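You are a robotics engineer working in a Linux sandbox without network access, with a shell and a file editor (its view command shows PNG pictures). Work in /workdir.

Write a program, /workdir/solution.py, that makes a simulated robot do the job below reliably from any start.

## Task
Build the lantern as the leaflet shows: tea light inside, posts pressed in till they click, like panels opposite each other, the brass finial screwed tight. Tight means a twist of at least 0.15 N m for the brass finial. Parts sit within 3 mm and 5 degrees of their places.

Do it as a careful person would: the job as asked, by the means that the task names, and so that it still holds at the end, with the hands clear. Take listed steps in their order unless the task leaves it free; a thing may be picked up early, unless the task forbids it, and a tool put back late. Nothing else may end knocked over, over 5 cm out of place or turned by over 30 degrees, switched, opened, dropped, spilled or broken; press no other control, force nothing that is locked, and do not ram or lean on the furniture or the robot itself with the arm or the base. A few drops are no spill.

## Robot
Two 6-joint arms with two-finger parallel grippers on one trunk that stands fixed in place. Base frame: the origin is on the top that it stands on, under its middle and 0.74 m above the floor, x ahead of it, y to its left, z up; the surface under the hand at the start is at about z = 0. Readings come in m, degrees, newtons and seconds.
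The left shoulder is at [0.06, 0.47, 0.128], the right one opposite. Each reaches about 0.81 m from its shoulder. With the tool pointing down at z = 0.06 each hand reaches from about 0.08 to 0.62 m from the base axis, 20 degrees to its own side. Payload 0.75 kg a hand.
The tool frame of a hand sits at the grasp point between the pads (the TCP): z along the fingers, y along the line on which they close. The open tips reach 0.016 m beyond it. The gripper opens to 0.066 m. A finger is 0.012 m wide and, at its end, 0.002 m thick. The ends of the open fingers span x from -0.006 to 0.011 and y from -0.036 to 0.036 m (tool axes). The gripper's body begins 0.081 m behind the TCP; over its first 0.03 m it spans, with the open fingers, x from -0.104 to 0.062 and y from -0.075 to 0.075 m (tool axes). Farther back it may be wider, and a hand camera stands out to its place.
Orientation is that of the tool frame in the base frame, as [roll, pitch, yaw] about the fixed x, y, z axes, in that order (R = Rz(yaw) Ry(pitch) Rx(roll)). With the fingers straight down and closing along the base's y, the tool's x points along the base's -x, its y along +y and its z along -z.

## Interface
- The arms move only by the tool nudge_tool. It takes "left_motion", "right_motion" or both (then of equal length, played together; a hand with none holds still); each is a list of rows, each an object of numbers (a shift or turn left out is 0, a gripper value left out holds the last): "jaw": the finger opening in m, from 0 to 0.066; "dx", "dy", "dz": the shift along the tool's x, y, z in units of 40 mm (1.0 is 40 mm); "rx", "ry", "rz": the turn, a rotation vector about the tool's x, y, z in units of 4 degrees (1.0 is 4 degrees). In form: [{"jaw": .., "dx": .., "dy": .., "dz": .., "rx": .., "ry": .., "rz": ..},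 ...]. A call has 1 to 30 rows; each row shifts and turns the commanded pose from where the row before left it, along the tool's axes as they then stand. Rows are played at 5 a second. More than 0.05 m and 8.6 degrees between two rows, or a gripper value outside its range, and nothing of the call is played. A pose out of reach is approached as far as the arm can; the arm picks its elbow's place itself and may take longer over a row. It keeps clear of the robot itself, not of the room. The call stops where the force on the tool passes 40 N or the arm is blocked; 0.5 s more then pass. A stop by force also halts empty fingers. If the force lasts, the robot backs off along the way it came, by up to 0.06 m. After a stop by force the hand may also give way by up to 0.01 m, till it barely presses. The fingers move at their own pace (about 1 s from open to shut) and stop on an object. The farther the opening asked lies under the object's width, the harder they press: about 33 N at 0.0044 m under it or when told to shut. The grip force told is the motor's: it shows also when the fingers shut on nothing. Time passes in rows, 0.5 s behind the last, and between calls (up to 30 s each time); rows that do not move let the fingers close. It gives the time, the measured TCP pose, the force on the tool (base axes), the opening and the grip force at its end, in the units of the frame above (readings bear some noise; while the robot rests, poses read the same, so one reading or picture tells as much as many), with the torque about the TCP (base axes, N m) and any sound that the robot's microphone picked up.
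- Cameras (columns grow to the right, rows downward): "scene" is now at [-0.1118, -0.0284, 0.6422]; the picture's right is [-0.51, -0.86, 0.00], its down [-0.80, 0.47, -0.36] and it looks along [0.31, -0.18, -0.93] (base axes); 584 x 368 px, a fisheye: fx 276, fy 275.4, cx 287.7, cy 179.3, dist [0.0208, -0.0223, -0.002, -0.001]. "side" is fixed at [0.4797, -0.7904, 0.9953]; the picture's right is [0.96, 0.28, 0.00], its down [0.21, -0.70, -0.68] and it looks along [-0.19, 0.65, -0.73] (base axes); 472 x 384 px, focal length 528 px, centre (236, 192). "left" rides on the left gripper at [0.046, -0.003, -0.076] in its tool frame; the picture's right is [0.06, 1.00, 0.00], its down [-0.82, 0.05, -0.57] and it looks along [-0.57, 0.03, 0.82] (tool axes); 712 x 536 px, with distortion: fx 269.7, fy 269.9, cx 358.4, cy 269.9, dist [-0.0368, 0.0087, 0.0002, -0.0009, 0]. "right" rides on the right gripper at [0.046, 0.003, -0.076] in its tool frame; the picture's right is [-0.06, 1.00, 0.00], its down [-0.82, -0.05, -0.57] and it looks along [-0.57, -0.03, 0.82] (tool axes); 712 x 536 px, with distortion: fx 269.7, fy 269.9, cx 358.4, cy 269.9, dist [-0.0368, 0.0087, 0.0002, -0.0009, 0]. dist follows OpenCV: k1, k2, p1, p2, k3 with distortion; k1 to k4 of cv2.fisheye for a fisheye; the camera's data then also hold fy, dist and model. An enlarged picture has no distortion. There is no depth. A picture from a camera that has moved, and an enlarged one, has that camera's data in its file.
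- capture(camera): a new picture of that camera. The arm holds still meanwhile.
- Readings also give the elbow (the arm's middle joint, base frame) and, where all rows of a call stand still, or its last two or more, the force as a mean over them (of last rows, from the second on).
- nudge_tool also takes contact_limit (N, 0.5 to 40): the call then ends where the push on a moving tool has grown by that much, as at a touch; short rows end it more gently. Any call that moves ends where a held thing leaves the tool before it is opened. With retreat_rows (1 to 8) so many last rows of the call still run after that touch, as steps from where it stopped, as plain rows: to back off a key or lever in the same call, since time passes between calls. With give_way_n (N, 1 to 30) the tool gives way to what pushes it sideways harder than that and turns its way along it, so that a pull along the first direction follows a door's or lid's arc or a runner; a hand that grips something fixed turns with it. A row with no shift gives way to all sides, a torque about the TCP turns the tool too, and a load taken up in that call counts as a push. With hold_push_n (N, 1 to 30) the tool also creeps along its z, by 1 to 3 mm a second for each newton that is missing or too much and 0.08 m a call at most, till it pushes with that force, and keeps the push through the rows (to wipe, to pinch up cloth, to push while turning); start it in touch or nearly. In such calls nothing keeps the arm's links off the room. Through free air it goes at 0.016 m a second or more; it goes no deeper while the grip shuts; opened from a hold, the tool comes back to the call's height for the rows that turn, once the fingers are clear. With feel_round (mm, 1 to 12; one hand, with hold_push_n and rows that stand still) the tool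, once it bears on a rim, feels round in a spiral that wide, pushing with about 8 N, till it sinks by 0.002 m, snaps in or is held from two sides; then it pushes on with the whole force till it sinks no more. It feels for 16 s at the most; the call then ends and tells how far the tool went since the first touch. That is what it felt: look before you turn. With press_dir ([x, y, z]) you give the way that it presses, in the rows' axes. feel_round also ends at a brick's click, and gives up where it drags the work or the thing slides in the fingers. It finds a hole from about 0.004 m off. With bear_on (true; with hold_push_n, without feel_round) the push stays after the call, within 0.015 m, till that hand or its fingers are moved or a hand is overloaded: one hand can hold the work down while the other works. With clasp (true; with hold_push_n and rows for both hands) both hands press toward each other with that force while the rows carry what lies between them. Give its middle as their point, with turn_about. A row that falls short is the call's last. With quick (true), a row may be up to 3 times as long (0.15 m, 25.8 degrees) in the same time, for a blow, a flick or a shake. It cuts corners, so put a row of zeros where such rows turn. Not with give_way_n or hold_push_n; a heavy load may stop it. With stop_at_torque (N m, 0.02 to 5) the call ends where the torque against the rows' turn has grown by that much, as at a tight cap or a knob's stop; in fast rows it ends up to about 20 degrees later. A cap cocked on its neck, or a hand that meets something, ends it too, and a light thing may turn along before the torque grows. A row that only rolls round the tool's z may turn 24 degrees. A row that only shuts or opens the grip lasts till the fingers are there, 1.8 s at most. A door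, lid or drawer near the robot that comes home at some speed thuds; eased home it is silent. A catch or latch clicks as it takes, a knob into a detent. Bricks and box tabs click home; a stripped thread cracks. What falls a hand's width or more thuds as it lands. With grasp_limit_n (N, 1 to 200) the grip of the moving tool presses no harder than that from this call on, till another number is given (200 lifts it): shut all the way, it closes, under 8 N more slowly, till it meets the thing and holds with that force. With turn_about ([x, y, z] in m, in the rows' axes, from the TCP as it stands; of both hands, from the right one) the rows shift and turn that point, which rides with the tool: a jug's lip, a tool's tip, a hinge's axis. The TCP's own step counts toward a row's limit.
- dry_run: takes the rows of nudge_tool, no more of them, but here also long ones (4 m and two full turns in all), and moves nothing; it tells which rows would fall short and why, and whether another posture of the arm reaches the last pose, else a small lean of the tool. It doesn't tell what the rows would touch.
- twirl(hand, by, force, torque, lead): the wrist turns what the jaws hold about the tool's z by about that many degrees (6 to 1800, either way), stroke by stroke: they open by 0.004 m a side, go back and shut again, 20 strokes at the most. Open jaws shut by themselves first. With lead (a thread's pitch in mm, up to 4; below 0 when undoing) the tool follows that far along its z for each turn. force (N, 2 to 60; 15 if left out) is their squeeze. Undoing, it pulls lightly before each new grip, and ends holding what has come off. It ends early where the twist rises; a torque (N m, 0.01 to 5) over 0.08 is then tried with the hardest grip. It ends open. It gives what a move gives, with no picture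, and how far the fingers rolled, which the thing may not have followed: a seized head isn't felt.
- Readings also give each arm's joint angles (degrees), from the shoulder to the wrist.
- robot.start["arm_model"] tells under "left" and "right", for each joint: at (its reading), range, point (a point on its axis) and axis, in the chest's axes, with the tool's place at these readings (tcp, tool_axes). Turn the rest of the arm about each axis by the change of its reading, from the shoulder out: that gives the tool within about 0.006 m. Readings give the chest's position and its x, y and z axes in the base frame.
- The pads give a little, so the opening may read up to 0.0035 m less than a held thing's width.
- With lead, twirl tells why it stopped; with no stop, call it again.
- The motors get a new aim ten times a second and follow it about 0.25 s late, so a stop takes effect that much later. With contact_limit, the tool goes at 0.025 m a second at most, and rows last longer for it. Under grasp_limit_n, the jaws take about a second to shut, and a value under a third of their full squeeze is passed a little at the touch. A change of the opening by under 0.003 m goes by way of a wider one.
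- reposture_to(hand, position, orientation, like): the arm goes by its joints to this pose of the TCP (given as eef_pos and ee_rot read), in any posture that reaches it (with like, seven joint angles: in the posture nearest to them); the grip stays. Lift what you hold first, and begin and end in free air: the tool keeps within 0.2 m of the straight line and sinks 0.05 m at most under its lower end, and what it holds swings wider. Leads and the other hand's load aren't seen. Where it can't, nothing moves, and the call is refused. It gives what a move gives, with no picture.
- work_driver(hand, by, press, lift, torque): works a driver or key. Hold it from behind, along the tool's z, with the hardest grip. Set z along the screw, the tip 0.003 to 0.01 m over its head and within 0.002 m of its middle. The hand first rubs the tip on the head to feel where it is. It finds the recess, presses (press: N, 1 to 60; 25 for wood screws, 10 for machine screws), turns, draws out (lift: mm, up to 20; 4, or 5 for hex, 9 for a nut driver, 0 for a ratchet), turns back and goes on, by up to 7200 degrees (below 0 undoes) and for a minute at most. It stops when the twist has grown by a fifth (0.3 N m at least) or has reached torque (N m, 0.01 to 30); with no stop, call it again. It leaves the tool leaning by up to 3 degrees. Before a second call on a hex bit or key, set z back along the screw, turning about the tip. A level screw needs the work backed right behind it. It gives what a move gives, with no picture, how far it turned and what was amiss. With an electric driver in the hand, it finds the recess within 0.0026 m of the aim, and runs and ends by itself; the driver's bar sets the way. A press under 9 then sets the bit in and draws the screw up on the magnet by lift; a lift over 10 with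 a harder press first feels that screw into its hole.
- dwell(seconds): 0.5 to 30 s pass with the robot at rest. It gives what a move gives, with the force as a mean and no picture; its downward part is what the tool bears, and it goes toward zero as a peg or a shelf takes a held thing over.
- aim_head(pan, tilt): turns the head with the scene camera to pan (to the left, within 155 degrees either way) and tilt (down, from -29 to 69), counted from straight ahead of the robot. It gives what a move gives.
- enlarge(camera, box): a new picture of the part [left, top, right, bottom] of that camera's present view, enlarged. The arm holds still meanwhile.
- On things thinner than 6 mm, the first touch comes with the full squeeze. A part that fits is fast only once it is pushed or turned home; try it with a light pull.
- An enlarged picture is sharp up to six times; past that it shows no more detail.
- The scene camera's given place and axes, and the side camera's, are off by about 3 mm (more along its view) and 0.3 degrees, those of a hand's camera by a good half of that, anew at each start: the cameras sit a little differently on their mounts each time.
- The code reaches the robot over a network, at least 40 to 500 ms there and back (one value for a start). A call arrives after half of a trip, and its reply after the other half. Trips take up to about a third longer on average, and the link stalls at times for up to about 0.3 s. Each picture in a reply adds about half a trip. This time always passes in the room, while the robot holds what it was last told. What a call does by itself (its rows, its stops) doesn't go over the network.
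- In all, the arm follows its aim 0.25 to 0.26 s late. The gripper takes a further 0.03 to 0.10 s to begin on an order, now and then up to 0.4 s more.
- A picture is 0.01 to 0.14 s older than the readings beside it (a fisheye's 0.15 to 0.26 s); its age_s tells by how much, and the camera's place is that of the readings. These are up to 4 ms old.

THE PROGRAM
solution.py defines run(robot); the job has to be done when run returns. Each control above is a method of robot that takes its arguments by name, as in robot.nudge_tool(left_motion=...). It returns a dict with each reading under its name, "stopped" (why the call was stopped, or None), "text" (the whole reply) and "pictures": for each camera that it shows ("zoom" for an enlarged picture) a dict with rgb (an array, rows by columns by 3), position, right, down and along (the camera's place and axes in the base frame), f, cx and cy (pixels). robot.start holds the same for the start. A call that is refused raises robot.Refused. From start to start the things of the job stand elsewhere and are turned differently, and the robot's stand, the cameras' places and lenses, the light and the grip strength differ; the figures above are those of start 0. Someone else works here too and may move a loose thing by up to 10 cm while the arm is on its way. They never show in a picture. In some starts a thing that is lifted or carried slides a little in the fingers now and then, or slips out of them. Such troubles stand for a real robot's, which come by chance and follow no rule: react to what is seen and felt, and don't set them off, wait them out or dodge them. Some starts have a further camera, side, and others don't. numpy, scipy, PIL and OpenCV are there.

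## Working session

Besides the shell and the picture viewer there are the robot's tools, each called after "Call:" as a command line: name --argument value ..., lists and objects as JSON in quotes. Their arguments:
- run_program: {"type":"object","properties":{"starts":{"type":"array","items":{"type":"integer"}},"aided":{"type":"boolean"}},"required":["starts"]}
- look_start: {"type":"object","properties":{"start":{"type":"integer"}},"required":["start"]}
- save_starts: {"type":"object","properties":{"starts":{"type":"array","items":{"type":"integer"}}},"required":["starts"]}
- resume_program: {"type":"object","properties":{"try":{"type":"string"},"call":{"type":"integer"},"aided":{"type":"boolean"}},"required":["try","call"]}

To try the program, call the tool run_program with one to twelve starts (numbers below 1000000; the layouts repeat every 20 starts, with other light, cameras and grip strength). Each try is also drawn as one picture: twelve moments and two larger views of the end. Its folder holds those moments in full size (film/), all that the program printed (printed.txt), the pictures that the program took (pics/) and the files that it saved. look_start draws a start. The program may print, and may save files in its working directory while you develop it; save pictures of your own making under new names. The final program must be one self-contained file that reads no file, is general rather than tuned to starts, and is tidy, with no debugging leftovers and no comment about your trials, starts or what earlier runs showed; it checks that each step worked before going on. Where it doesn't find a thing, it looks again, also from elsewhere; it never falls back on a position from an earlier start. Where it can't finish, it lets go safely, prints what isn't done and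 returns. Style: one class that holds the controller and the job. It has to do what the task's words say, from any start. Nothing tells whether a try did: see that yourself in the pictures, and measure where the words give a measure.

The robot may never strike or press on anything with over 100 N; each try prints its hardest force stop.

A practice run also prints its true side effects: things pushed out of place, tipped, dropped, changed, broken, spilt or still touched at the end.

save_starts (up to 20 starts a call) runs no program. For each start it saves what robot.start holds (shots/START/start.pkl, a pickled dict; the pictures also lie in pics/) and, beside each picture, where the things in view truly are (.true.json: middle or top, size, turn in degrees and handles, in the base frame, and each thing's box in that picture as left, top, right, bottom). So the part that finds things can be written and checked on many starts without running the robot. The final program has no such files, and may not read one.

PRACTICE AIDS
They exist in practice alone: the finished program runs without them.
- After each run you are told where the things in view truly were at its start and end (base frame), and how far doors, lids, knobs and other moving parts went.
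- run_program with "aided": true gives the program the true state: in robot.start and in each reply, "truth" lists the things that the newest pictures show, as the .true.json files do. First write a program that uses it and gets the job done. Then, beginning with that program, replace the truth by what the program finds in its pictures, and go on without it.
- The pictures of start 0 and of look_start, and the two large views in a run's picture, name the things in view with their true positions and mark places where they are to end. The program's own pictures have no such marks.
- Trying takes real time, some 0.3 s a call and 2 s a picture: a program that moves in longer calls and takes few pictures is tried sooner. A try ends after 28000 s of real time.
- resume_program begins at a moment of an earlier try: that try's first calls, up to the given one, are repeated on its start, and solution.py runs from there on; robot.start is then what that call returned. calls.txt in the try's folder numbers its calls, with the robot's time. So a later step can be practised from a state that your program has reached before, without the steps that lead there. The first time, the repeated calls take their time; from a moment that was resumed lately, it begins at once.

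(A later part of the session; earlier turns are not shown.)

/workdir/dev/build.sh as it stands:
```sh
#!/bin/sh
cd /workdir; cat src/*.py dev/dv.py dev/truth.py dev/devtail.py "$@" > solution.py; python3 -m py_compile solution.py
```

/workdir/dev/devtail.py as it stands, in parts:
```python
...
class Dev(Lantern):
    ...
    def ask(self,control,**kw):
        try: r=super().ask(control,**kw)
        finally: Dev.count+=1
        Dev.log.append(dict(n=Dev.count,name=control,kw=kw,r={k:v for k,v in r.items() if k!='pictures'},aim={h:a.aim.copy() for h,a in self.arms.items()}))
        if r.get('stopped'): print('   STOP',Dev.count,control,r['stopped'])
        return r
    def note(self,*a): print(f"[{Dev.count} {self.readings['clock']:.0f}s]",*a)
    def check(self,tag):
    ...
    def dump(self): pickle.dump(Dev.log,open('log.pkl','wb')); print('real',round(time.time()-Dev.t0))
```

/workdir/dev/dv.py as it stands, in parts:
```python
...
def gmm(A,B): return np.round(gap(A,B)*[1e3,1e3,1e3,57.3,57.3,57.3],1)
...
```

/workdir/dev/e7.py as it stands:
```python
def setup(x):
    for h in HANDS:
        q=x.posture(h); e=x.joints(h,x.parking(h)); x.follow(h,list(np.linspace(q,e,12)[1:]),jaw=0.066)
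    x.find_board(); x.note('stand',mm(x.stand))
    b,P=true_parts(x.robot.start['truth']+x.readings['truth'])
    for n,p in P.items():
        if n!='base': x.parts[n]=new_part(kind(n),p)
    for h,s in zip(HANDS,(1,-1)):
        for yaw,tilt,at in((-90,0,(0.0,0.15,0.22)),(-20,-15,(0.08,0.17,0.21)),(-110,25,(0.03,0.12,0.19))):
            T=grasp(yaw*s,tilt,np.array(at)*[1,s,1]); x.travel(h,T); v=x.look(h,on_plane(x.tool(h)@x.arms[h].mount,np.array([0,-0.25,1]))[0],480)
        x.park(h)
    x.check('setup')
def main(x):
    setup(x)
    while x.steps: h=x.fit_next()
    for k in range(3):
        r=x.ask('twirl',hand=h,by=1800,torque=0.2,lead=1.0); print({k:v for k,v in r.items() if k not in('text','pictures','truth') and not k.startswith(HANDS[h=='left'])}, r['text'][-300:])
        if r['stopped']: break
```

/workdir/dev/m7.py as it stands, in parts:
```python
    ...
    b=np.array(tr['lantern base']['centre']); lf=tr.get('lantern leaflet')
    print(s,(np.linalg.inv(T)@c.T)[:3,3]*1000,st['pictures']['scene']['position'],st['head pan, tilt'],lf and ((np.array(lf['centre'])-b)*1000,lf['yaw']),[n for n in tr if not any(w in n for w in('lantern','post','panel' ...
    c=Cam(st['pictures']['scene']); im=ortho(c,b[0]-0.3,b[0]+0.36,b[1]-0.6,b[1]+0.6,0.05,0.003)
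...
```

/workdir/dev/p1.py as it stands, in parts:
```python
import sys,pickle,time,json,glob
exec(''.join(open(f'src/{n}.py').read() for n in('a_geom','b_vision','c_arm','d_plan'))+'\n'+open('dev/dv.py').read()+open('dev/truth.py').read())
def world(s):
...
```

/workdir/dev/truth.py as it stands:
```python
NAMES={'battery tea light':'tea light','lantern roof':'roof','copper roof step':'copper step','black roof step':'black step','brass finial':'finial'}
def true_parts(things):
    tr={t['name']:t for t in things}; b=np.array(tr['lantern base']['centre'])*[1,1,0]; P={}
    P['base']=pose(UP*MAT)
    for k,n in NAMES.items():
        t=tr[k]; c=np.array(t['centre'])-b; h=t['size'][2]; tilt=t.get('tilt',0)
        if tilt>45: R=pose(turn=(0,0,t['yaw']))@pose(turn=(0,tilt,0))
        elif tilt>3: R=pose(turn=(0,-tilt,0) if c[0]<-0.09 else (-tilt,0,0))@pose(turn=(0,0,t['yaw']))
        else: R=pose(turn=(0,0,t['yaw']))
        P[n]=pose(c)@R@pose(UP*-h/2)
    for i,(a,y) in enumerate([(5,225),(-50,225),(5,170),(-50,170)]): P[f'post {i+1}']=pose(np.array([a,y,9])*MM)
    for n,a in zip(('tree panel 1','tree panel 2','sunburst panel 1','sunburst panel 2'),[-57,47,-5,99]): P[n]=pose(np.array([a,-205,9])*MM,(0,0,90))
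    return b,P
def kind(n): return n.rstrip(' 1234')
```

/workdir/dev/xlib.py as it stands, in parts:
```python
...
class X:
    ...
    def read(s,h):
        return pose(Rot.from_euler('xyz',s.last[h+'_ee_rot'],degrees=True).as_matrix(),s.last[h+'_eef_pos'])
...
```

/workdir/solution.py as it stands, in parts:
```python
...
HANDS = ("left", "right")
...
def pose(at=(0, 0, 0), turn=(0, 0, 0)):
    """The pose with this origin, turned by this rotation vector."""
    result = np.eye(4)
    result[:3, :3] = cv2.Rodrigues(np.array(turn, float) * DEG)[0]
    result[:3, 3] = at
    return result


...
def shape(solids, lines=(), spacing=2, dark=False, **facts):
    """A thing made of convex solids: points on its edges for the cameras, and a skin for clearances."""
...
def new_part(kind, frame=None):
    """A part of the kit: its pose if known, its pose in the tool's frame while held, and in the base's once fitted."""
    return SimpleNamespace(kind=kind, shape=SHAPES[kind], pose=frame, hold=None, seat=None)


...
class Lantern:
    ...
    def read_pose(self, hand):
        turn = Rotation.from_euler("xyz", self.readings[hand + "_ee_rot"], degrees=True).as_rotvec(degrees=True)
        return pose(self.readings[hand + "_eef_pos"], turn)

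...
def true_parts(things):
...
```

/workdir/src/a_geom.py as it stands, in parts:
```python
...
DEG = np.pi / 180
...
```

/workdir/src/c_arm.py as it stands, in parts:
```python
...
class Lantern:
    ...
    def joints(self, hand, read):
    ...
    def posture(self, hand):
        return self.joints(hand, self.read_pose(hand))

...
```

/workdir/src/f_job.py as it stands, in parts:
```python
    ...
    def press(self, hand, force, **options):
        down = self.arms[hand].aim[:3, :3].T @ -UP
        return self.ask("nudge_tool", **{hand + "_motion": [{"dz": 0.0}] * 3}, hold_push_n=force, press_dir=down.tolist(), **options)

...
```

Call:
run_program --starts '[1,3,12]' --aided true

```text
start 1: the program crashed; ended at 0 s after 0 calls; force stops 0; side effects: none; picture: runs/012_start1/film.png
truly, at the start (base frame, m): battery tea light middle [0.31, -0.112, 0.029], turned -65.0 degrees; copper tree panel middle [0.158, -0.2, 0.061], turned -90.0 degrees; gold sunburst panel middle [0.21, -0.2, 0.061], turned -90.0 degrees; copper tree panel middle [0.262, -0.2, 0.061], turned -90.0 degrees; gold sunburst panel middle [0.314, -0.2, 0.061], turned -90.0 degrees; lantern roof middle [0.347, 0.245, 0.038], turned -85.0 degrees; copper roof step middle [0.384, 0.053, 0.015], turned -44.0 degrees; black roof step middle [0.255, 0.137, 0.015], turned 15.0 degrees; grooved post middle [0.165, 0.175, 0.071], turned -90.0 degrees; grooved post middle [0.22, 0.175, 0.071], turned -90.0 degrees; grooved post middle [0.165, 0.23, 0.071], turned -90.0 degrees; grooved post middle [0.22, 0.23, 0.071], turned -90.0 degrees; brass finial middle [0.31, 0.11, 0.027], turned 3.0 degrees; lantern leaflet middle [0.53, 0.018, 0.133], turned -90.0 degrees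; lantern base middle [0.215, 0.005, 0.02], turned -90.0 degrees; lantern project board middle [0.265, 0.005, 0.015], turned -90.0 degrees
truly, at the end (base frame, m): battery tea light middle [0.31, -0.112, 0.029], turned -65.0 degrees; copper tree panel middle [0.158, -0.2, 0.061], turned -90.0 degrees; gold sunburst panel middle [0.21, -0.2, 0.061], turned -90.0 degrees; copper tree panel middle [0.262, -0.2, 0.061], turned -90.0 degrees; gold sunburst panel middle [0.314, -0.2, 0.061], turned -90.0 degrees; lantern roof middle [0.347, 0.245, 0.038], turned -85.0 degrees; copper roof step middle [0.384, 0.053, 0.015], turned -44.0 degrees; black roof step middle [0.255, 0.137, 0.015], turned 15.0 degrees; grooved post middle [0.165, 0.175, 0.071], turned -90.0 degrees; grooved post middle [0.22, 0.175, 0.071], turned -90.0 degrees; grooved post middle [0.165, 0.23, 0.071], turned -90.0 degrees; grooved post middle [0.22, 0.23, 0.071], turned -90.0 degrees; brass finial middle [0.31, 0.11, 0.027], turned 3.0 degrees; lantern leaflet middle [0.53, 0.018, 0.133], turned -90.0 degrees; lantern base middle [0.215, 0.005, 0.02], turned -90.0 degrees; lantern project board middle [0.265, 0.005, 0.015], turned -90.0 degrees
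Traceback (most recent call last):
KeyError: 'run'

start 3: the program crashed; ended at 0 s after 0 calls; force stops 0; side effects: none; picture: runs/012_start3/film.png
truly, at the start (base frame, m): battery tea light middle [0.416, -0.076, 0.029], turned 41.0 degrees; copper tree panel middle [0.208, -0.25, 0.061], turned -90.0 degrees; gold sunburst panel middle [0.26, -0.25, 0.061], turned -90.0 degrees; copper tree panel middle [0.312, -0.25, 0.061], turned -90.0 degrees; gold sunburst panel middle [0.364, -0.25, 0.061], turned -90.0 degrees; lantern roof middle [0.376, 0.122, 0.038], turned 8.0 degrees; copper roof step middle [0.388, 0.0, 0.015], turned -118.0 degrees; black roof step middle [0.401, -0.242, 0.015], turned -169.0 degrees; grooved post middle [0.215, 0.125, 0.071], turned -90.0 degrees; grooved post middle [0.27, 0.125, 0.071], turned -90.0 degrees; grooved post middle [0.215, 0.18, 0.071], turned -90.0 degrees; grooved post middle [0.27, 0.18, 0.071], turned -90.0 degrees; brass finial middle [0.398, -0.332, 0.027], turned -35.0 degrees; lantern base middle [0.265, -0.045, 0.02], turned -90.0 degrees; lantern project board middle [0.315, -0.045, 0.015], turned -90.0 degrees; lantern leaflet middle [0.575, -0.045, 0.133], turned -90.0 degrees
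truly, at the end (base frame, m): battery tea light middle [0.416, -0.076, 0.029], turned 41.0 degrees; copper tree panel middle [0.208, -0.25, 0.061], turned -90.0 degrees; gold sunburst panel middle [0.26, -0.25, 0.061], turned -90.0 degrees; copper tree panel middle [0.312, -0.25, 0.061], turned -90.0 degrees; gold sunburst panel middle [0.364, -0.25, 0.061], turned -90.0 degrees; lantern roof middle [0.376, 0.122, 0.038], turned 8.0 degrees; copper roof step middle [0.388, 0.0, 0.015], turned -118.0 degrees; black roof step middle [0.401, -0.242, 0.015], turned -169.0 degrees; grooved post middle [0.215, 0.125, 0.071], turned -90.0 degrees; grooved post middle [0.27, 0.125, 0.071], turned -90.0 degrees; grooved post middle [0.215, 0.18, 0.071], turned -90.0 degrees; grooved post middle [0.27, 0.18, 0.071], turned -90.0 degrees; brass finial middle [0.398, -0.332, 0.027], turned -35.0 degrees; lantern base middle [0.265, -0.045, 0.02], turned -90.0 degrees; lantern project board middle [0.315, -0.045, 0.015], turned -90.0 degrees; lantern leaflet middle [0.575, -0.045, 0.133], turned -90.0 degrees
Traceback (most recent call last):
KeyError: 'run'

start 12: the program crashed; ended at 0 s after 0 calls; force stops 0; side effects: none; picture: runs/012_start12/film.png
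truly, at the start (base frame, m): battery tea light middle [0.098, 0.114, 0.024], turned -135.0 degrees; copper tree panel middle [0.158, -0.15, 0.061], turned -90.0 degrees; gold sunburst panel middle [0.21, -0.15, 0.061], turned -90.0 degrees; copper tree panel middle [0.262, -0.15, 0.061], turned -90.0 degrees; gold sunburst panel middle [0.314, -0.15, 0.061], turned -90.0 degrees; lantern roof middle [0.337, 0.277, 0.038], turned -87.0 degrees; copper roof step middle [0.113, -0.173, 0.015], turned -53.0 degrees; black roof step middle [0.138, 0.348, 0.015], turned -118.0 degrees; grooved post middle [0.165, 0.225, 0.071], turned -90.0 degrees; grooved post middle [0.22, 0.225, 0.071], turned -90.0 degrees; grooved post middle [0.165, 0.28, 0.071], turned -90.0 degrees; grooved post middle [0.22, 0.28, 0.071], turned -90.0 degrees; brass finial middle [0.174, 0.187, 0.027], turned -10.0 degrees; lantern project board middle [0.265, 0.055, 0.015], turned -90.0 degrees; lantern leaflet middle [0.529, 0.077, 0.133], turned -91.0 degrees; lantern base middle [0.215, 0.055, 0.02], turned -90.0 degrees
truly, at the end (base frame, m): battery tea light middle [0.098, 0.114, 0.024], turned -135.0 degrees; copper tree panel middle [0.158, -0.15, 0.061], turned -90.0 degrees; gold sunburst panel middle [0.21, -0.15, 0.061], turned -90.0 degrees; copper tree panel middle [0.262, -0.15, 0.061], turned -90.0 degrees; gold sunburst panel middle [0.314, -0.15, 0.061], turned -90.0 degrees; lantern roof middle [0.337, 0.277, 0.038], turned -87.0 degrees; copper roof step middle [0.113, -0.173, 0.015], turned -53.0 degrees; black roof step middle [0.138, 0.348, 0.015], turned -118.0 degrees; grooved post middle [0.165, 0.225, 0.071], turned -90.0 degrees; grooved post middle [0.22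, 0.225, 0.071], turned -90.0 degrees; grooved post middle [0.165, 0.28, 0.071], turned -90.0 degrees; grooved post middle [0.22, 0.28, 0.071], turned -90.0 degrees; brass finial middle [0.174, 0.187, 0.027], turned -10.0 degrees; lantern project board middle [0.265, 0.055, 0.015], turned -90.0 degrees; lantern leaflet middle [0.529, 0.077, 0.133], turned -91.0 degrees; lantern base middle [0.215, 0.055, 0.02], turned -90.0 degrees
Traceback (most recent call last):
KeyError: 'run'
```

```bash
cd /workdir; cat >> dev/devtail.py <<'E'
def run(robot):
    x=Dev(robot)
    try: main(x)
    finally: x.dump()
E
python3 -m pyflakes --version; python3 -m pylint --version; python3 -m ruff --version; sh dev/build.sh dev/e7.py
cat > dev/mock.py <<'E'
"""Kinematic smoke test: python3 dev/mock.py START (uses solution.py with perfect senses)"""
import sys,os,pickle,json,glob
exec(open('/workdir/solution.py').read())
s=int(sys.argv[1]); d=pickle.load(open(f'/workdir/shots/{s}/start.pkl','rb'))
d['truth']=[t for f in glob.glob(f'/workdir/shots/{s}/pics/*.true.json') for t in json.load(open(f))['things']]
os.makedirs('/tmp/mock',exist_ok=True); os.chdir('/tmp/mock')
class Rob:
    start=d
    def __init__(s): s.r={k:v for k,v in d.items() if k!='pictures'}; s.T={}
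    def reply(s): s.r['clock']+=1; return dict(s.r,stopped=None,text='',pictures={})
    def nudge_tool(s,**kw):
        for h in HANDS:
            T=s.T.get(h,X.read_pose(h))
            for row in kw.get(h+'_motion',[]):
                v=np.array([row.get(k,0) for k in('dx','dy','dz','rx','ry','rz')]); assert np.linalg.norm(v[:3])*0.04<0.05 and np.linalg.norm(v[3:])*4<8.6
                T=T@pose(v[:3]*0.04,v[3:]*4)
                if 'jaw' in row:
                    assert 0<=row['jaw']<=0.066
                    near=min(X.parts.values(),key=lambda p:np.linalg.norm((p.pose-T)[:2,3])+(p.seat is not None)) if row['jaw']==0 else None
                    s.r[h+'_width']=near.shape.width if near else row['jaw']
            s.T[h]=T; s.r[h+'_eef_pos']=T[:3,3].tolist(); s.r[h+'_ee_rot']=Rotation.from_matrix(T[:3,:3]).as_euler('xyz',degrees=True).tolist()
        return s.reply()
    def twirl(s,**kw): return s.reply()
class M(Dev):
    def find_board(x):
        b,P=true_parts(d['truth']); x.stand=pose(-b); x.parts['base']=new_part('base',P['base']); x.parts['base'].seat=np.eye(4)
    def look(x,camera,target,span): return SimpleNamespace(camera=camera,located=True)
    def measure(x,name,guess,spread,views): return SimpleNamespace(pose=guess,match=0.4,points=200,covariance=np.eye(6)*1e-8)
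    def check(x,tag): pass
X=M(Rob()); main(X); print('calls',Dev.count,'real',time.time()-Dev.t0)
E
python3 dev/mock.py 1 | tail -5; python3 dev/mock.py 3 | tail -3;  python3 dev/mock.py 12 | tail -3
```

```text
[2 2s] stand [-215.   -5.   -0.    0.    0.    0.]
[10 10s] PLAN tea light left [  93.5 -113.7   41.9  180.    30.   115. ] 0.3
[17 17s] gripped [ 2.1  2.3  2.4 -0.   0.   0.1] 0.042
[24 24s] down [ 0.9 -2.4 -4.6 -0.4  0.2 -0.3] [0.3, 0.0, 0.9] 
[27 27s] PLAN post 4 right [ -50.   166.4   92.9 -180.    30.   -90. ] 1.2
[34 34s] gripped [-3.  -0.9  2.1 -0.  -0.   0.1] 0.056
[2 2s] stand [-215.  -55.   -0.    0.    0.    0.]
[10 10s] PLAN tea light left [-119.7   59.7   36.3  171.1   -0.7   28.9] 0.0
[18 18s] gripped [ 1.5  0.9  2.  -0.2  0.   0.5] 0.016
python3.13: No module named pyflakes
python3.13: No module named pylint
python3.13: No module named ruff
Traceback (most recent call last):
  File "/workdir/dev/mock.py", line 30, in <module>
    X=M(Rob()); main(X); print('calls',Dev.count,'real',time.time()-Dev.t0)
                ~~~~^^^
  File "<string>", line 1224, in main
  File "<string>", line 1140, in fit_next
  File "<string>", line 1036, in take
Mishap: the fingers missed the tea light
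Traceback (most recent call last):
  File "/workdir/dev/mock.py", line 30, in <module>
    X=M(Rob()); main(X); print('calls',Dev.count,'real',time.time()-Dev.t0)
                ~~~~^^^
  File "<string>", line 1224, in main
  File "<string>", line 1140, in fit_next
  File "<string>", line 1036, in take
Mishap: the fingers missed the post 4
Traceback (most recent call last):
  File "/workdir/dev/mock.py", line 30, in <module>
    X=M(Rob()); main(X); print('calls',Dev.count,'real',time.time()-Dev.t0)
                ~~~~^^^
  File "<string>", line 1224, in main
  File "<string>", line 1140, in fit_next
  File "<string>", line 1036, in take
Mishap: the fingers missed the tea light
```

```bash
cd /workdir; sed -i 's/np.linalg.norm((p.pose-T)\[:2,3\])/np.linalg.norm((p.pose-X.stand@T)[:2,3])/; s/^class Rob:/FRICTION*=0\nclass Rob:/' dev/mock.py; python3 dev/mock.py 1 2>&1| tail -3 | cut -c1-200; python3 dev/mock.py 3 2>&1| tail -3| cut -c1-200;  python3 dev/mock.py 12 2>&1| tail -3| cut -c1-200
```

```text
{'stopped': None, 'clock': 178.0, 'left_eef_pos': [0.21570710678118513, 0.004292893218815045, 0.20799999999999857], 'left_ee_rot': [180.0, 5.088887490341627e-14, 135.00000000000006], 'left_wrist_force
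{'stopped': None, 'clock': 179.0, 'left_eef_pos': [0.21570710678118513, 0.004292893218815045, 0.20799999999999857], 'left_ee_rot': [180.0, 5.088887490341627e-14, 135.00000000000006], 'left_wrist_force
calls 179 real 35.851797580718994
{'stopped': None, 'clock': 178.0, 'right_eef_pos': [0.26549999999999974, -0.044133974596214626, 0.20800000000000052], 'right_ee_rot': [-179.99999999999997, 8.905553108097847e-14, -119.99999999999994],
{'stopped': None, 'clock': 179.0, 'right_eef_pos': [0.26549999999999974, -0.044133974596214626, 0.20800000000000052], 'right_ee_rot': [-179.99999999999997, 8.905553108097847e-14, -119.99999999999994],
calls 179 real 27.3247549533844
{'stopped': None, 'clock': 180.0, 'left_eef_pos': [0.21500000000000008, 0.054000000000000485, 0.20799999999999838], 'left_ee_rot': [180.0, -2.5444437451708134e-14, 90.00000000000001], 'left_wrist_forc
{'stopped': None, 'clock': 181.0, 'left_eef_pos': [0.21500000000000008, 0.054000000000000485, 0.20799999999999838], 'left_ee_rot': [180.0, -2.5444437451708134e-14, 90.00000000000001], 'left_wrist_forc
calls 181 real 33.452505111694336
```

```bash
cd /workdir; python3 - <<'E'
s=open('dev/devtail.py').read()
s=s.replace('''    def note(self,*a): print(f"[{Dev.count} {self.readings['clock']:.0f}s]",*a)''','''    def note(self,*a): print(f"[{Dev.count} {self.readings['clock']:.0f}s]",*a,file=open('notes.txt','a'))''')
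s=s.replace("        if r.get('stopped'): print('   STOP',Dev.count,control,r['stopped'])","        if r.get('stopped'): self.note('STOP',control,r['stopped'])\n        if r.get('heard'): self.note('HEARD',r['heard'])")
open('dev/devtail.py','w').write(s)
s=open('dev/e7.py').read()
s=s.replace("print({k:v for k,v in r.items() if k not in('text','pictures','truth') and not k.startswith(HANDS[h=='left'])}, r['text'][-300:])","x.note(r['text'])")
open('dev/e7.py','w').write(s)
E
sh dev/build.sh dev/e7.py
```

```text
(no output)
```

Call:
run_program --starts '[1,3,12]' --aided true

```text
start 1: the program crashed; ended at 398 s after 151 calls; force stops 0; side effects: none; picture: runs/013_start1/film.png
truly, at the start (base frame, m): battery tea light middle [0.31, -0.112, 0.029], turned -65.0 degrees; copper tree panel middle [0.158, -0.2, 0.061], turned -90.0 degrees; gold sunburst panel middle [0.21, -0.2, 0.061], turned -90.0 degrees; copper tree panel middle [0.262, -0.2, 0.061], turned -90.0 degrees; gold sunburst panel middle [0.314, -0.2, 0.061], turned -90.0 degrees; lantern roof middle [0.347, 0.245, 0.038], turned -85.0 degrees; copper roof step middle [0.384, 0.053, 0.015], turned -44.0 degrees; black roof step middle [0.255, 0.137, 0.015], turned 15.0 degrees; grooved post middle [0.165, 0.175, 0.071], turned -90.0 degrees; grooved post middle [0.22, 0.175, 0.071], turned -90.0 degrees; grooved post middle [0.165, 0.23, 0.071], turned -90.0 degrees; grooved post middle [0.22, 0.23, 0.071], turned -90.0 degrees; brass finial middle [0.31, 0.11, 0.027], turned 3.0 degrees; lantern leaflet middle [0.53, 0.018, 0.133], turned -90.0 degrees; lantern base middle [0.215, 0.005, 0.02], turned -90.0 degrees; lantern project board middle [0.265, 0.005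, 0.015], turned -90.0 degrees
truly, at the end (base frame, m): battery tea light middle [0.215, 0.006, 0.041], turned 74.0 degrees; copper tree panel middle [0.157, -0.2, 0.061], turned -90.0 degrees; gold sunburst panel middle [0.209, -0.2, 0.061], turned -90.0 degrees; copper tree panel middle [0.261, -0.2, 0.061], turned -90.0 degrees; gold sunburst panel middle [0.313, -0.2, 0.061], turned -90.0 degrees; lantern roof middle [0.347, 0.245, 0.038], turned -85.0 degrees; copper roof step middle [0.384, 0.053, 0.015], turned -44.0 degrees; black roof step middle [0.255, 0.137, 0.015], turned 15.0 degrees; grooved post middle [0.211, -0.032, 0.039], turned -99.0 degrees; grooved post middle [0.22, 0.175, 0.071], turned -90.0 degrees; grooved post middle [0.061, -0.079, 0.008], turned 1.0 degrees; grooved post middle [0.264, 0.002, 0.048], turned -98.0 degrees; brass finial middle [0.31, 0.11, 0.027], turned 3.0 degrees; lantern base middle [0.216, 0.006, 0.02], turned -90.0 degrees; lantern project board middle [0.265, 0.005, 0.015], turned -90.0 degrees; blue t-shirt middle [0.359, -0.41, 0.038]
real 851
Traceback (most recent call last):
  File "solution.py", line 1209, in run
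    try: main(x)
         ~~~~^^^
  File "solution.py", line 1225, in main
    while x.steps: h=x.fit_next()
                     ~~~~~~~~~~^^
  File "solution.py", line 1140, in fit_next
    self.take(plan)
    ~~~~~~~~~^^^^^^
  File "solution.py", line 1025, in take
    self.travel(hand, part.pose @ plan.grip @ pose(UP * -BACK), self.opening_for(name))
    ~~~~~~~~~~~^^^^^^^^^^^^^^^^^^^^^^^^^^^^^^^^^^^^^^^^^^^^^^^^^^^^^^^^^^^^^^^^^^^^^^^^
  File "solution.py", line 814, in travel
    raise Unfinished(f"the {hand} arm finds no clear way")
<run_path>.Unfinished: the left arm finds no clear way

start 3: the program crashed; ended at 465 s after 203 calls; force stops 1, the hardest at 40 N; side effects: ln panel2 is still touched; picture: runs/013_start3/film.png
truly, at the start (base frame, m): battery tea light middle [0.416, -0.076, 0.029], turned 41.0 degrees; copper tree panel middle [0.208, -0.25, 0.061], turned -90.0 degrees; gold sunburst panel middle [0.26, -0.25, 0.061], turned -90.0 degrees; copper tree panel middle [0.312, -0.25, 0.061], turned -90.0 degrees; gold sunburst panel middle [0.364, -0.25, 0.061], turned -90.0 degrees; lantern roof middle [0.376, 0.122, 0.038], turned 8.0 degrees; copper roof step middle [0.388, 0.0, 0.015], turned -118.0 degrees; black roof step middle [0.401, -0.242, 0.015], turned -169.0 degrees; grooved post middle [0.215, 0.125, 0.071], turned -90.0 degrees; grooved post middle [0.27, 0.125, 0.071], turned -90.0 degrees; grooved post middle [0.215, 0.18, 0.071], turned -90.0 degrees; grooved post middle [0.27, 0.18, 0.071], turned -90.0 degrees; brass finial middle [0.398, -0.332, 0.027], turned -35.0 degrees; lantern base middle [0.265, -0.045, 0.02], turned -90.0 degrees; lantern project board middle [0.315, -0.045, 0.015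], turned -90.0 degrees; lantern leaflet middle [0.575, -0.045, 0.133], turned -90.0 degrees
truly, at the end (base frame, m): battery tea light middle [0.277, -0.053, 0.041], turned 47.0 degrees; copper tree panel middle [0.1, -0.081, 0.011], turned 148.0 degrees; gold sunburst panel middle [0.278, -0.258, 0.061], turned -88.0 degrees; copper tree panel middle [0.34, -0.257, 0.064], turned -88.0 degrees; gold sunburst panel middle [0.382, -0.254, 0.061], turned -88.0 degrees; lantern roof middle [0.382, 0.118, 0.038], turned 10.0 degrees; copper roof step middle [0.399, -0.004, 0.015], turned -116.0 degrees; black roof step middle [0.421, -0.245, 0.015], turned -167.0 degrees; grooved post middle [0.328, -0.098, 0.083], turned -89.0 degrees; grooved post middle [0.139, 0.004, 0.008], turned 8.0 degrees; grooved post middle [0.324, -0.002, 0.084], turned -178.0 degrees; grooved post middle [0.147, 0.006, 0.025], turned -96.0 degrees; brass finial middle [0.421, -0.335, 0.027], turned -33.0 degrees; lantern project board middle [0.327, -0.052, 0.015], turned -88.0 degrees; lantern base middle [0.278, -0.052, 0.02], turned -88.0 degrees; blue t-shirt middle [0.409, -0.459, 0.038]
real 947
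Traceback (most recent call last):
  File "solution.py", line 1209, in run
    try: main(x)
         ~~~~^^^
  File "solution.py", line 1225, in main
    while x.steps: h=x.fit_next()
                     ~~~~~~~~~~^^
  File "solution.py", line 1140, in fit_next
    self.take(plan)
    ~~~~~~~~~^^^^^^
  File "solution.py", line 1036, in take
    raise Mishap(f"the fingers missed the {name}")
<run_path>.Mishap: the fingers missed the tree panel 2

start 12: the program crashed; ended at 252 s after 127 calls; force stops 1, the hardest at 40 N; side effects: none; picture: runs/013_start12/film.png
truly, at the start (base frame, m): battery tea light middle [0.098, 0.114, 0.024], turned -135.0 degrees; copper tree panel middle [0.158, -0.15, 0.061], turned -90.0 degrees; gold sunburst panel middle [0.21, -0.15, 0.061], turned -90.0 degrees; copper tree panel middle [0.262, -0.15, 0.061], turned -90.0 degrees; gold sunburst panel middle [0.314, -0.15, 0.061], turned -90.0 degrees; lantern roof middle [0.337, 0.277, 0.038], turned -87.0 degrees; copper roof step middle [0.113, -0.173, 0.015], turned -53.0 degrees; black roof step middle [0.138, 0.348, 0.015], turned -118.0 degrees; grooved post middle [0.165, 0.225, 0.071], turned -90.0 degrees; grooved post middle [0.22, 0.225, 0.071], turned -90.0 degrees; grooved post middle [0.165, 0.28, 0.071], turned -90.0 degrees; grooved post middle [0.22, 0.28, 0.071], turned -90.0 degrees; brass finial middle [0.174, 0.187, 0.027], turned -10.0 degrees; lantern project board middle [0.265, 0.055, 0.015], turned -90.0 degrees; lantern leaflet middle [0.529, 0.077, 0.133], turned -91.0 degrees; lantern base middle [0.215, 0.055, 0.02], turned -90.0 degrees
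truly, at the end (base frame, m): battery tea light middle [0.248, -0.013, 0.041], turned -61.0 degrees; copper tree panel middle [0.182, -0.216, 0.061], turned -92.0 degrees; gold sunburst panel middle [0.234, -0.217, 0.061], turned -92.0 degrees; copper tree panel middle [0.286, -0.219, 0.061], turned -92.0 degrees; gold sunburst panel middle [0.338, -0.221, 0.061], turned -92.0 degrees; lantern roof middle [0.377, 0.205, 0.038], turned -89.0 degrees; copper roof step middle [0.133, -0.235, 0.013], turned -64.0 degrees; black roof step middle [0.181, 0.282, 0.015], turned -120.0 degrees; grooved post middle [0.267, 0.064, 0.034], turned 177.0 degrees; grooved post middle [0.314, 0.153, 0.032], turned -93.0 degrees; grooved post middle [0.172, -0.122, 0.028], turned 88.0 degrees; grooved post middle [0.294, -0.063, 0.083], turned -92.0 degrees; brass finial middle [0.211, 0.12, 0.027], turned -12.0 degrees; lantern base middle [0.248, -0.013, 0.02], turned -92.0 degrees; blue t-shirt middle [0.364, -0.407, 0.038]; lantern project board middle [0.297, -0.015, 0.015], turned -92.0 degrees
real 507
Traceback (most recent call last):
  File "solution.py", line 1209, in run
    try: main(x)
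         ~~~~^^^
  File "solution.py", line 1225, in main
    while x.steps: h=x.fit_next()
                     ~~~~~~~~~~^^
  File "solution.py", line 1140, in fit_next
    self.take(plan)
    ~~~~~~~~~^^^^^^
  File "solution.py", line 1036, in take
    raise Mishap(f"the fingers missed the {name}")
<run_path>.Mishap: the fingers missed the post 3
```

```bash
cd /workdir; cat > dev/n.sh <<'E'
sed 's/  */ /g; s/\[ /[/g' runs/$1/notes.txt | cut -c1-170
E
sh dev/n.sh 013_start12
```

```text
[5 7s] fit base [0.1 0.2 9. 0. -0. -0. ] d [0.1 0.2 0. 0. -0. -0. ] 0.48 504
[5 7s] stand [-211.9 -52.8 0. 0. 0. 0. ]
[19 48s] checkpoint setup
[19 48s] PLAN tea light left [-119.7 59.7 36.3 171.1 -0.7 28.9] 0.0
[22 59s] fit tea light [-111.2 59.6 4.9 13.2 12.7 -134.2] d [-0.4 0.6 -0.1 -0.1 -0.3 -0.7] 0.29 140
[25 63s] gripped [0.1 0.1 -0.5 -0.1 -0. -0.3] 0.0362
[29 70s] fit tea light [0.6 -0.5 43.9 -0.4 -0.2 -61. ] d [0.6 -0.1 -0.6 0.2 0.1 -0.1] 0.35 166
[29 70s] fit base [0.3 0.2 9. 0. 0. 0. ] d [0.2 0.1 0. 0. 0. 0. ] 0.39 534
[32 75s] TRY tea light [0.2 -0.6 13.3 -0.1 -0. 0.2] [-0.2 -0.1 5.2 -0.3 0.1 0.4] [0.3, -1.7, 4.6] 
[33 76s] down [0.3 -0.5 -0.2 -0.2 -0.1 0.1] [0.2, 1.4, 5.4] 
[36 81s] checkpoint 12
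[36 81s] PLAN post 1 left [5. 228.6 92.9 180. 30. 90. ] 1.4
[38 90s] fit post 1 [5.1 225.4 9. -0.4 -0. -0. ] d [0.1 0.4 -0. -0.4 -0. -0. ] 0.39 181
[41 94s] gripped [-1.5 0. -1. 0.3 -0.1 0. ] 0.0153
[45 104s] fit post 1 [54.6 -47.6 40.6 -0.3 -1.6 -0. ] d [2.1 -1.1 0.7 -1. -1.4 -0.5] 0.41 300
[45 104s] fit base [0.2 0.2 9.1 -0. 0. -0. ] d [-0. -0. 0.1 -0. 0. -0.1] 0.4 574
[49 109s] TRY post 1 [0.9 0.6 12.4 0.2 0. 0.1] [3.1 -3.8 10.6 -0.7 -0.3 0.2] [0.2, -1.5, 9.7] 
[54 114s] TRY post 1 [0.2 1.6 10.7 0.5 0.3 0.1] [0.8 -1.3 9.2 -0.3 -0.1 0.1] [1.3, -1.8, 7.0] 
[55 116s] STOP nudge_tool stopped in row 3 (left hand): it sank and bears again, or is held from two sides; the commanded pose is now the measured one
[55 116s] HEARD snap
[55 116s] felt [1.2 -3. 0.7 -1. -0.2 -0. ] snap
[55 116s] down [1.2 -3. 0.7 -1. -0.2 -0. ] [-0.6, 0.4, 1.3] snap
[56 118s] pressed [1.9 -8.7 0.8 -2.5 -0.5 0.1] [-0.5, 3.4, 14.4] 
[59 122s] checkpoint 11
[59 122s] PLAN post 2 left [-50. 227.1 74.8 180. 20. 90. ] 0.2
[61 128s] fit post 2 [-50.2 225.4 8.9 -0.4 -0. 0. ] d [-0.2 0.4 -0.1 -0.4 -0. 0. ] 0.39 174
[67 134s] gripped [3.1 -5.5 -0.4 -1.8 -1.1 0.8] 0.0162
[71 144s] fit post 2 [-39.7 -50.8 46. 0.3 0.6 0.8] d [-1.2 1.3 0.4 1.2 1.7 -0.4] 0.39 142
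[71 144s] fit base [0.6 -0.4 9.1 -0. 0. -0.2] d [0.3 -0.7 0. 0. 0. -0.1] 0.39 548
[75 150s] TRY post 2 [2.4 -3.2 12. -0.8 -0.3 0.3] [1.9 -6.7 9.6 -1.7 -0.4 -0.2] [0.0, -0.9, 6.4] 
[80 156s] TRY post 2 [1.5 -5.3 13.5 -1. -0.3 -0.1] [2.2 -7.6 9.7 -1.8 -0.5 0. ] [1.1, -2.3, 5.6] 
[81 173s] felt [2.4 -9.5 6.9 -3.6 -0.6 0.3] 
[84 174s] fit post 2 [-44.5 -53.6 27.6 -5.9 -3.2 -0.1] d [2.3 -2.7 -0.2 -3.4 -2.5 -0. ] 0.33 166
[84 174s] fit base [0.4 -0.3 9.1 -0. 0. -0.1] d [-0.2 0.1 0. -0. 0. 0.1] 0.41 358
[88 180s] TRY post 2 [1.6 -3.3 5.4 -1.9 -1. 0.2] [2.4 -11.6 4.1 -3.5 -1.1 0.4] [-3.7, 6.1, 14.9] 
[89 182s] down [2.6 -14.7 1.8 -4.4 -1.1 0.3] [-1.8, 3.1, 15.0] 
[90 183s] pressed [2.9 -13.9 1.5 -4.2 -1.2 0.2] [-1.9, 1.6, 16.9] 
[93 187s] checkpoint 10
[93 187s] PLAN post 4 left [-52.1 170. 74.8 180. 20. 180. ] 0.4
[95 193s] fit post 4 [-50. 170.8 8.7 -0. -0.2 -0.2] d [0. 0.8 -0.3 -0. -0.2 -0.2] 0.4 155
[101 201s] gripped [-0.4 1.9 -17.3 -1.8 0.2 0.3] 0.0156
[103 209s] STOP nudge_tool stopped in row 19 (left hand): the force on the tool passed its limit at 40 N (the readings are from after the stop); the commanded pose is now
[105 209s] fit post 4 [8.5 54.7 22.4 -4.3 2. -91.4] d [-0.3 3.5 0.1 2.1 0.5 0.1] 0.14 234
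[105 209s] fit base [-0.3 1. 9.1 -0. 0. -0. ] d [-0.6 1.3 -0. -0. -0. 0. ] 0.05 1116
[109 219s] TRY post 4 [-25.2 -7.1 12.4 0.3 0.5 -3.2] [-15.1 -15. 13.8 -1.4 -1.5 -3.8] [-25.4, 9.6, 4.1] 
[114 227s] TRY post 4 [10.9 2.4 16. -0.2 -0.5 0.9] [3.1 -3. 12. -0.7 -0.6 -0.1] [2.7, -1.0, 4.9] 
[115 234s] STOP nudge_tool stopped in row 3 (left hand): it sank and bears again, or is held from two sides; the commanded pose is now the measured one
[115 234s] felt [0.9 -25.4 -41.7 -2.5 -1.4 -0.7] 
[115 234s] down [0.9 -25.4 -41.7 -2.5 -1.4 -0.7] [-3.0, 2.1, 1.2] 
[116 236s] pressed [3.6 -32.2 -41.4 -4. -1.9 -0.7] [-3.4, 8.1, 19.2] 
[119 239s] checkpoint 9
[119 239s] PLAN post 3 left [5. 172.1 74.8 180. 20. 90. ] 0.3
[121 246s] fit post 3 [5.4 170. 9. 0. 0.9 0. ] d [0.4 -0. -0. 0. 0.9 0. ] 0.06 178
[127 252s] gripped [5.3 -3.2 -0.4 -1. -1.3 0.3] 0.0
```

View /workdir/runs/013_start12/film.png

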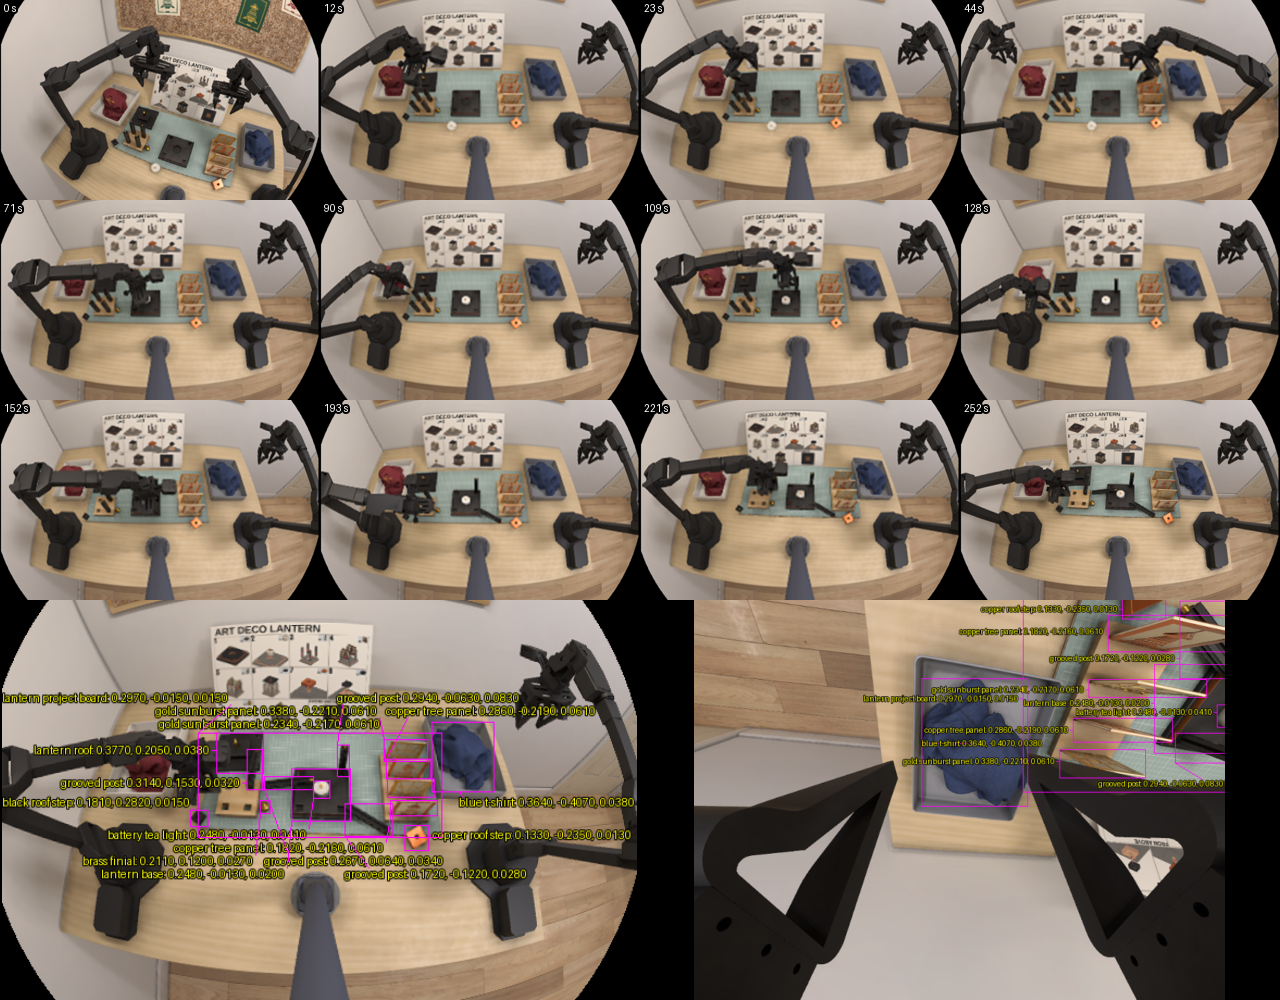

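```bash
cd /workdir; cat > dev/lg.py <<'E'
import sys,pickle
exec(''.join(open(f'/workdir/src/{n}.py').read() for n in('a_geom','b_vision','c_arm'))+'\n'+open('/workdir/dev/dv.py').read())
run,h,a,b=sys.argv[1],sys.argv[2],int(sys.argv[3]),int(sys.argv[4])
L=pickle.load(open(f'/workdir/runs/{run}/log.pkl','rb')); s=int(run.split('start')[1])%20
x=Lantern(SimpleNamespace(start=pickle.load(open(f'/workdir/shots/{s}/start.pkl','rb'))))
for e in L[a-1:b]:
    if e['name'] in('enlarge','capture'): continue
    x.readings.update(e['r']); T=x.read_pose(h); rows=e['kw'].get(h+'_motion',[])
    print(e['n'],len(rows),{k:v for k,v in e['kw'].items() if 'motion' not in k and k!='press_dir'},'at',np.round(T[:3,3]*1e3,1),'aim-read',gmm(T,e['aim'][h]),'lag',np.round((x.joints(h,e['aim'][h])-x.posture(h))/DEG,2),'F',e['r'][h+'_wrist_force'],(e['r']['text'].split('head pan, tilt')[1].split('\n',1)[1:] or [''])[0][:150].replace('\n',' ') if len(sys.argv)>5 else '')
E
python3 dev/lg.py 013_start12 left 39 68 t | sed 's/  */ /g; s/\[ /[/g'
```

```text
39 5 {} at [220.3 286.3 99.7] aim-read [-0.4 1.9 -2.9 0.8 0.6 -0.3] lag [0.14 0.67 -0.16 0.73 0.44 -0.12] F [1.9, 0.4, 5.3] 
40 1 {} at [219.8 284.1 94. ] aim-read [-0.3 1.2 -3.2 0.6 0.9 -0.2] lag [0.22 0.94 -0.19 0.32 0.46 0.06] F [1.3, 0.9, 3.9] 
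41 1 {} at [219.1 283.6 92.9] aim-read [0.4 1.7 -2.1 0.4 0.6 -0.3] lag [0.52 0.71 -0.2 0.2 0.57 0.47] F [1.2, 3.3, 2.6] 
42 7 {} at [216.5 285.1 121.3] aim-read [4.2 -0.1 4.6 0.1 -0.6 0.3] lag [0.15 -0.1 -0.94 0.66 0.28 -0.69] F [0.2, 0.6, -5.7] 
43 29 {} at [267.4 11.1 123.2] aim-read [-0.3 0.7 -3.5 0.1 0.3 -0.1] lag [0.11 0.22 0.34 -0.49 -0.21 0.51] F [0.9, -1.8, 3.0] 
46 1 {} at [263.6 12.1 114.4] aim-read [-0.1 -0.5 -3.6 -0. 0.4 -0.1] lag [0.11 0.44 0.09 -0.66 -0.2 0.56] F [-3.0, 4.9, 3.6] 
47 1 {} at [263.7 11.6 115. ] aim-read [0.4 -3.8 6. -1.2 -0.2 -0.1] lag [-0.04 -0.24 -0.47 -0.66 -0.31 0.47] F [-3.4, 6.8, -2.9] 
48 1 {} at [264.2 10.8 116.2] aim-read [0.1 -3.1 4.9 -1.1 -0.1 0. ] lag [-0.02 -0.25 -0.25 -0.74 -0.41 0.42] F [-4.1, 7.7, -2.3] 
49 7 {} at [266. 7.7 114.3] aim-read [-1.8 2.8 -10.4 0.7 0.8 -0. ] lag [0.11 0.63 0.94 -0.67 -0.42 0.62] F [0.2, -1.5, 9.7] 
50 3 {} at [264.8 9.9 114.3] aim-read [-0.4 -0.9 5.4 -0.6 -0.1 0.2] lag [-0.06 -0.55 -0.08 -0.13 -0.02 -0.22] F [0.5, -0.3, -3.5] 
51 1 {} at [264.6 10.1 114.1] aim-read [-1.7 0.2 3.3 -0.1 0.2 -0. ] lag [-0.09 -0.4 -0.05 -0.06 0.42 -0.21] F [5.0, -8.6, -1.2] 
52 1 {} at [264. 11.1 114.5] aim-read [-0.7 -1.7 6.6 -0.7 -0.3 -0.3] lag [-0.13 -0.54 -0.31 -0.09 0.14 0.15] F [-0.9, 3.8, -3.9] 
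53 1 {} at [263.9 11.3 114.5] aim-read [-1.8 -0.3 4.7 -0.7 -0.4 -0.3] lag [-0.16 -0.71 0.31 -0.24 -0.25 0.4 ] F [2.4, -4.5, 0.3] 
54 5 {} at [264. 9.6 113. ] aim-read [-0.9 0.9 -5.9 0.3 0.2 -0.2] lag [0. 0.38 0.54 -0.37 -0.47 0.61] F [1.3, -1.8, 7.0] 
55 3 {'hold_push_n': 15, 'feel_round': 2} at [264.2 8.9 104.4] aim-read [0. 0. 0. 0. 0. 0.] lag [0. 0. 0. 0. 0. 0.] F [-0.6, 0.4, 1.3] heard: snap stopped in row 3 (left hand): it sank and bears again, or is held from two sides; the commanded pose is now the measured one
56 3 {'hold_push_n': 15} at [264.6 5.4 104.4] aim-read [-0.4 3.5 0. 1.5 0.3 -0.1] lag [0.01 -0.02 -0.53 1.56 1.76 -1.39] F [-0.5, 3.4, 14.4] 
57 1 {} at [264.5 2. 104.7] aim-read [1.9 3.1 2.5 0.9 0.4 0. ] lag [0.38 -0.15 -0.67 0.96 1.73 -0.86] F [-0.9, 1.2, 12.0] 
58 1 {} at [265.7 2.6 97.5] aim-read [0.7 2.5 9.7 0.6 0.5 -0.2] lag [0.36 -0.77 -1.13 0.95 2.65 -1.07] F [0.9, -3.0, 4.3] 
59 8 {} at [266.7 28.7 123. ] aim-read [1.4 2.9 20.3 -0.3 0. 0.5] lag [0.39 -1.89 -1.4 1.23 2.75 -1.94] F [5.6, -9.1, -1.4] 
60 21 {} at [164.4 295.8 111.5] aim-read [1.3 2.9 12.5 0.9 0.6 -0. ] lag [1.01 -0.54 -2.46 0.63 4.17 -0.28] F [-0.7, -1.4, 4.4] 
62 4 {} at [169.6 279.7 76.7] aim-read [-1.2 3.1 12.1 0.8 0.7 -0.6] lag [0.66 -1.6 -1.91 0.99 4.7 -0.57] F [1.8, 0.0, 5.9] 
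63 1 {} at [172.1 276. 74.4] aim-read [-1.5 2.7 12.5 1. 0.7 -0.6] lag [0.3 -1.63 -2.05 1.53 4.87 -1.28] F [2.4, -0.8, 4.6] 
64 1 {} at [173. 276. 74.7] aim-read [-1.1 3.4 15. 0.7 0.4 -0.2] lag [0.34 -2.4 -2.06 1.83 5.12 -1.94] F [5.8, -3.9, 0.3] 
65 1 {} at [172.6 276.2 75.6] aim-read [-0.5 3.5 14. 0.9 0.6 -0.2] lag [0.61 -1.99 -2.14 1.58 5.13 -1.48] F [6.3, -3.3, 2.0] 
66 1 {} at [172.7 276.4 75.5] aim-read [0.7 3.9 14.2 0.8 0.6 0.1] lag [1. -1.97 -2.18 1.48 5.15 -1.31] F [0.4, -2.6, 2.3] 
67 1 {} at [168. 276.1 75. ] aim-read [5.4 4.2 14.7 0.9 -0.6 0.1] lag [1.26 -1.92 -2.31 2.45 4.43 -1.35] F [-4.3, -1.4, 5.4] 
68 7 {} at [171.1 277.1 101.5] aim-read [3.8 -0.6 20.4 -0.2 -0. 0.1] lag [1.01 -1.42 -3.37 0.63 4.7 -0.59] F [-1.5, 0.2, -7.2] 
```

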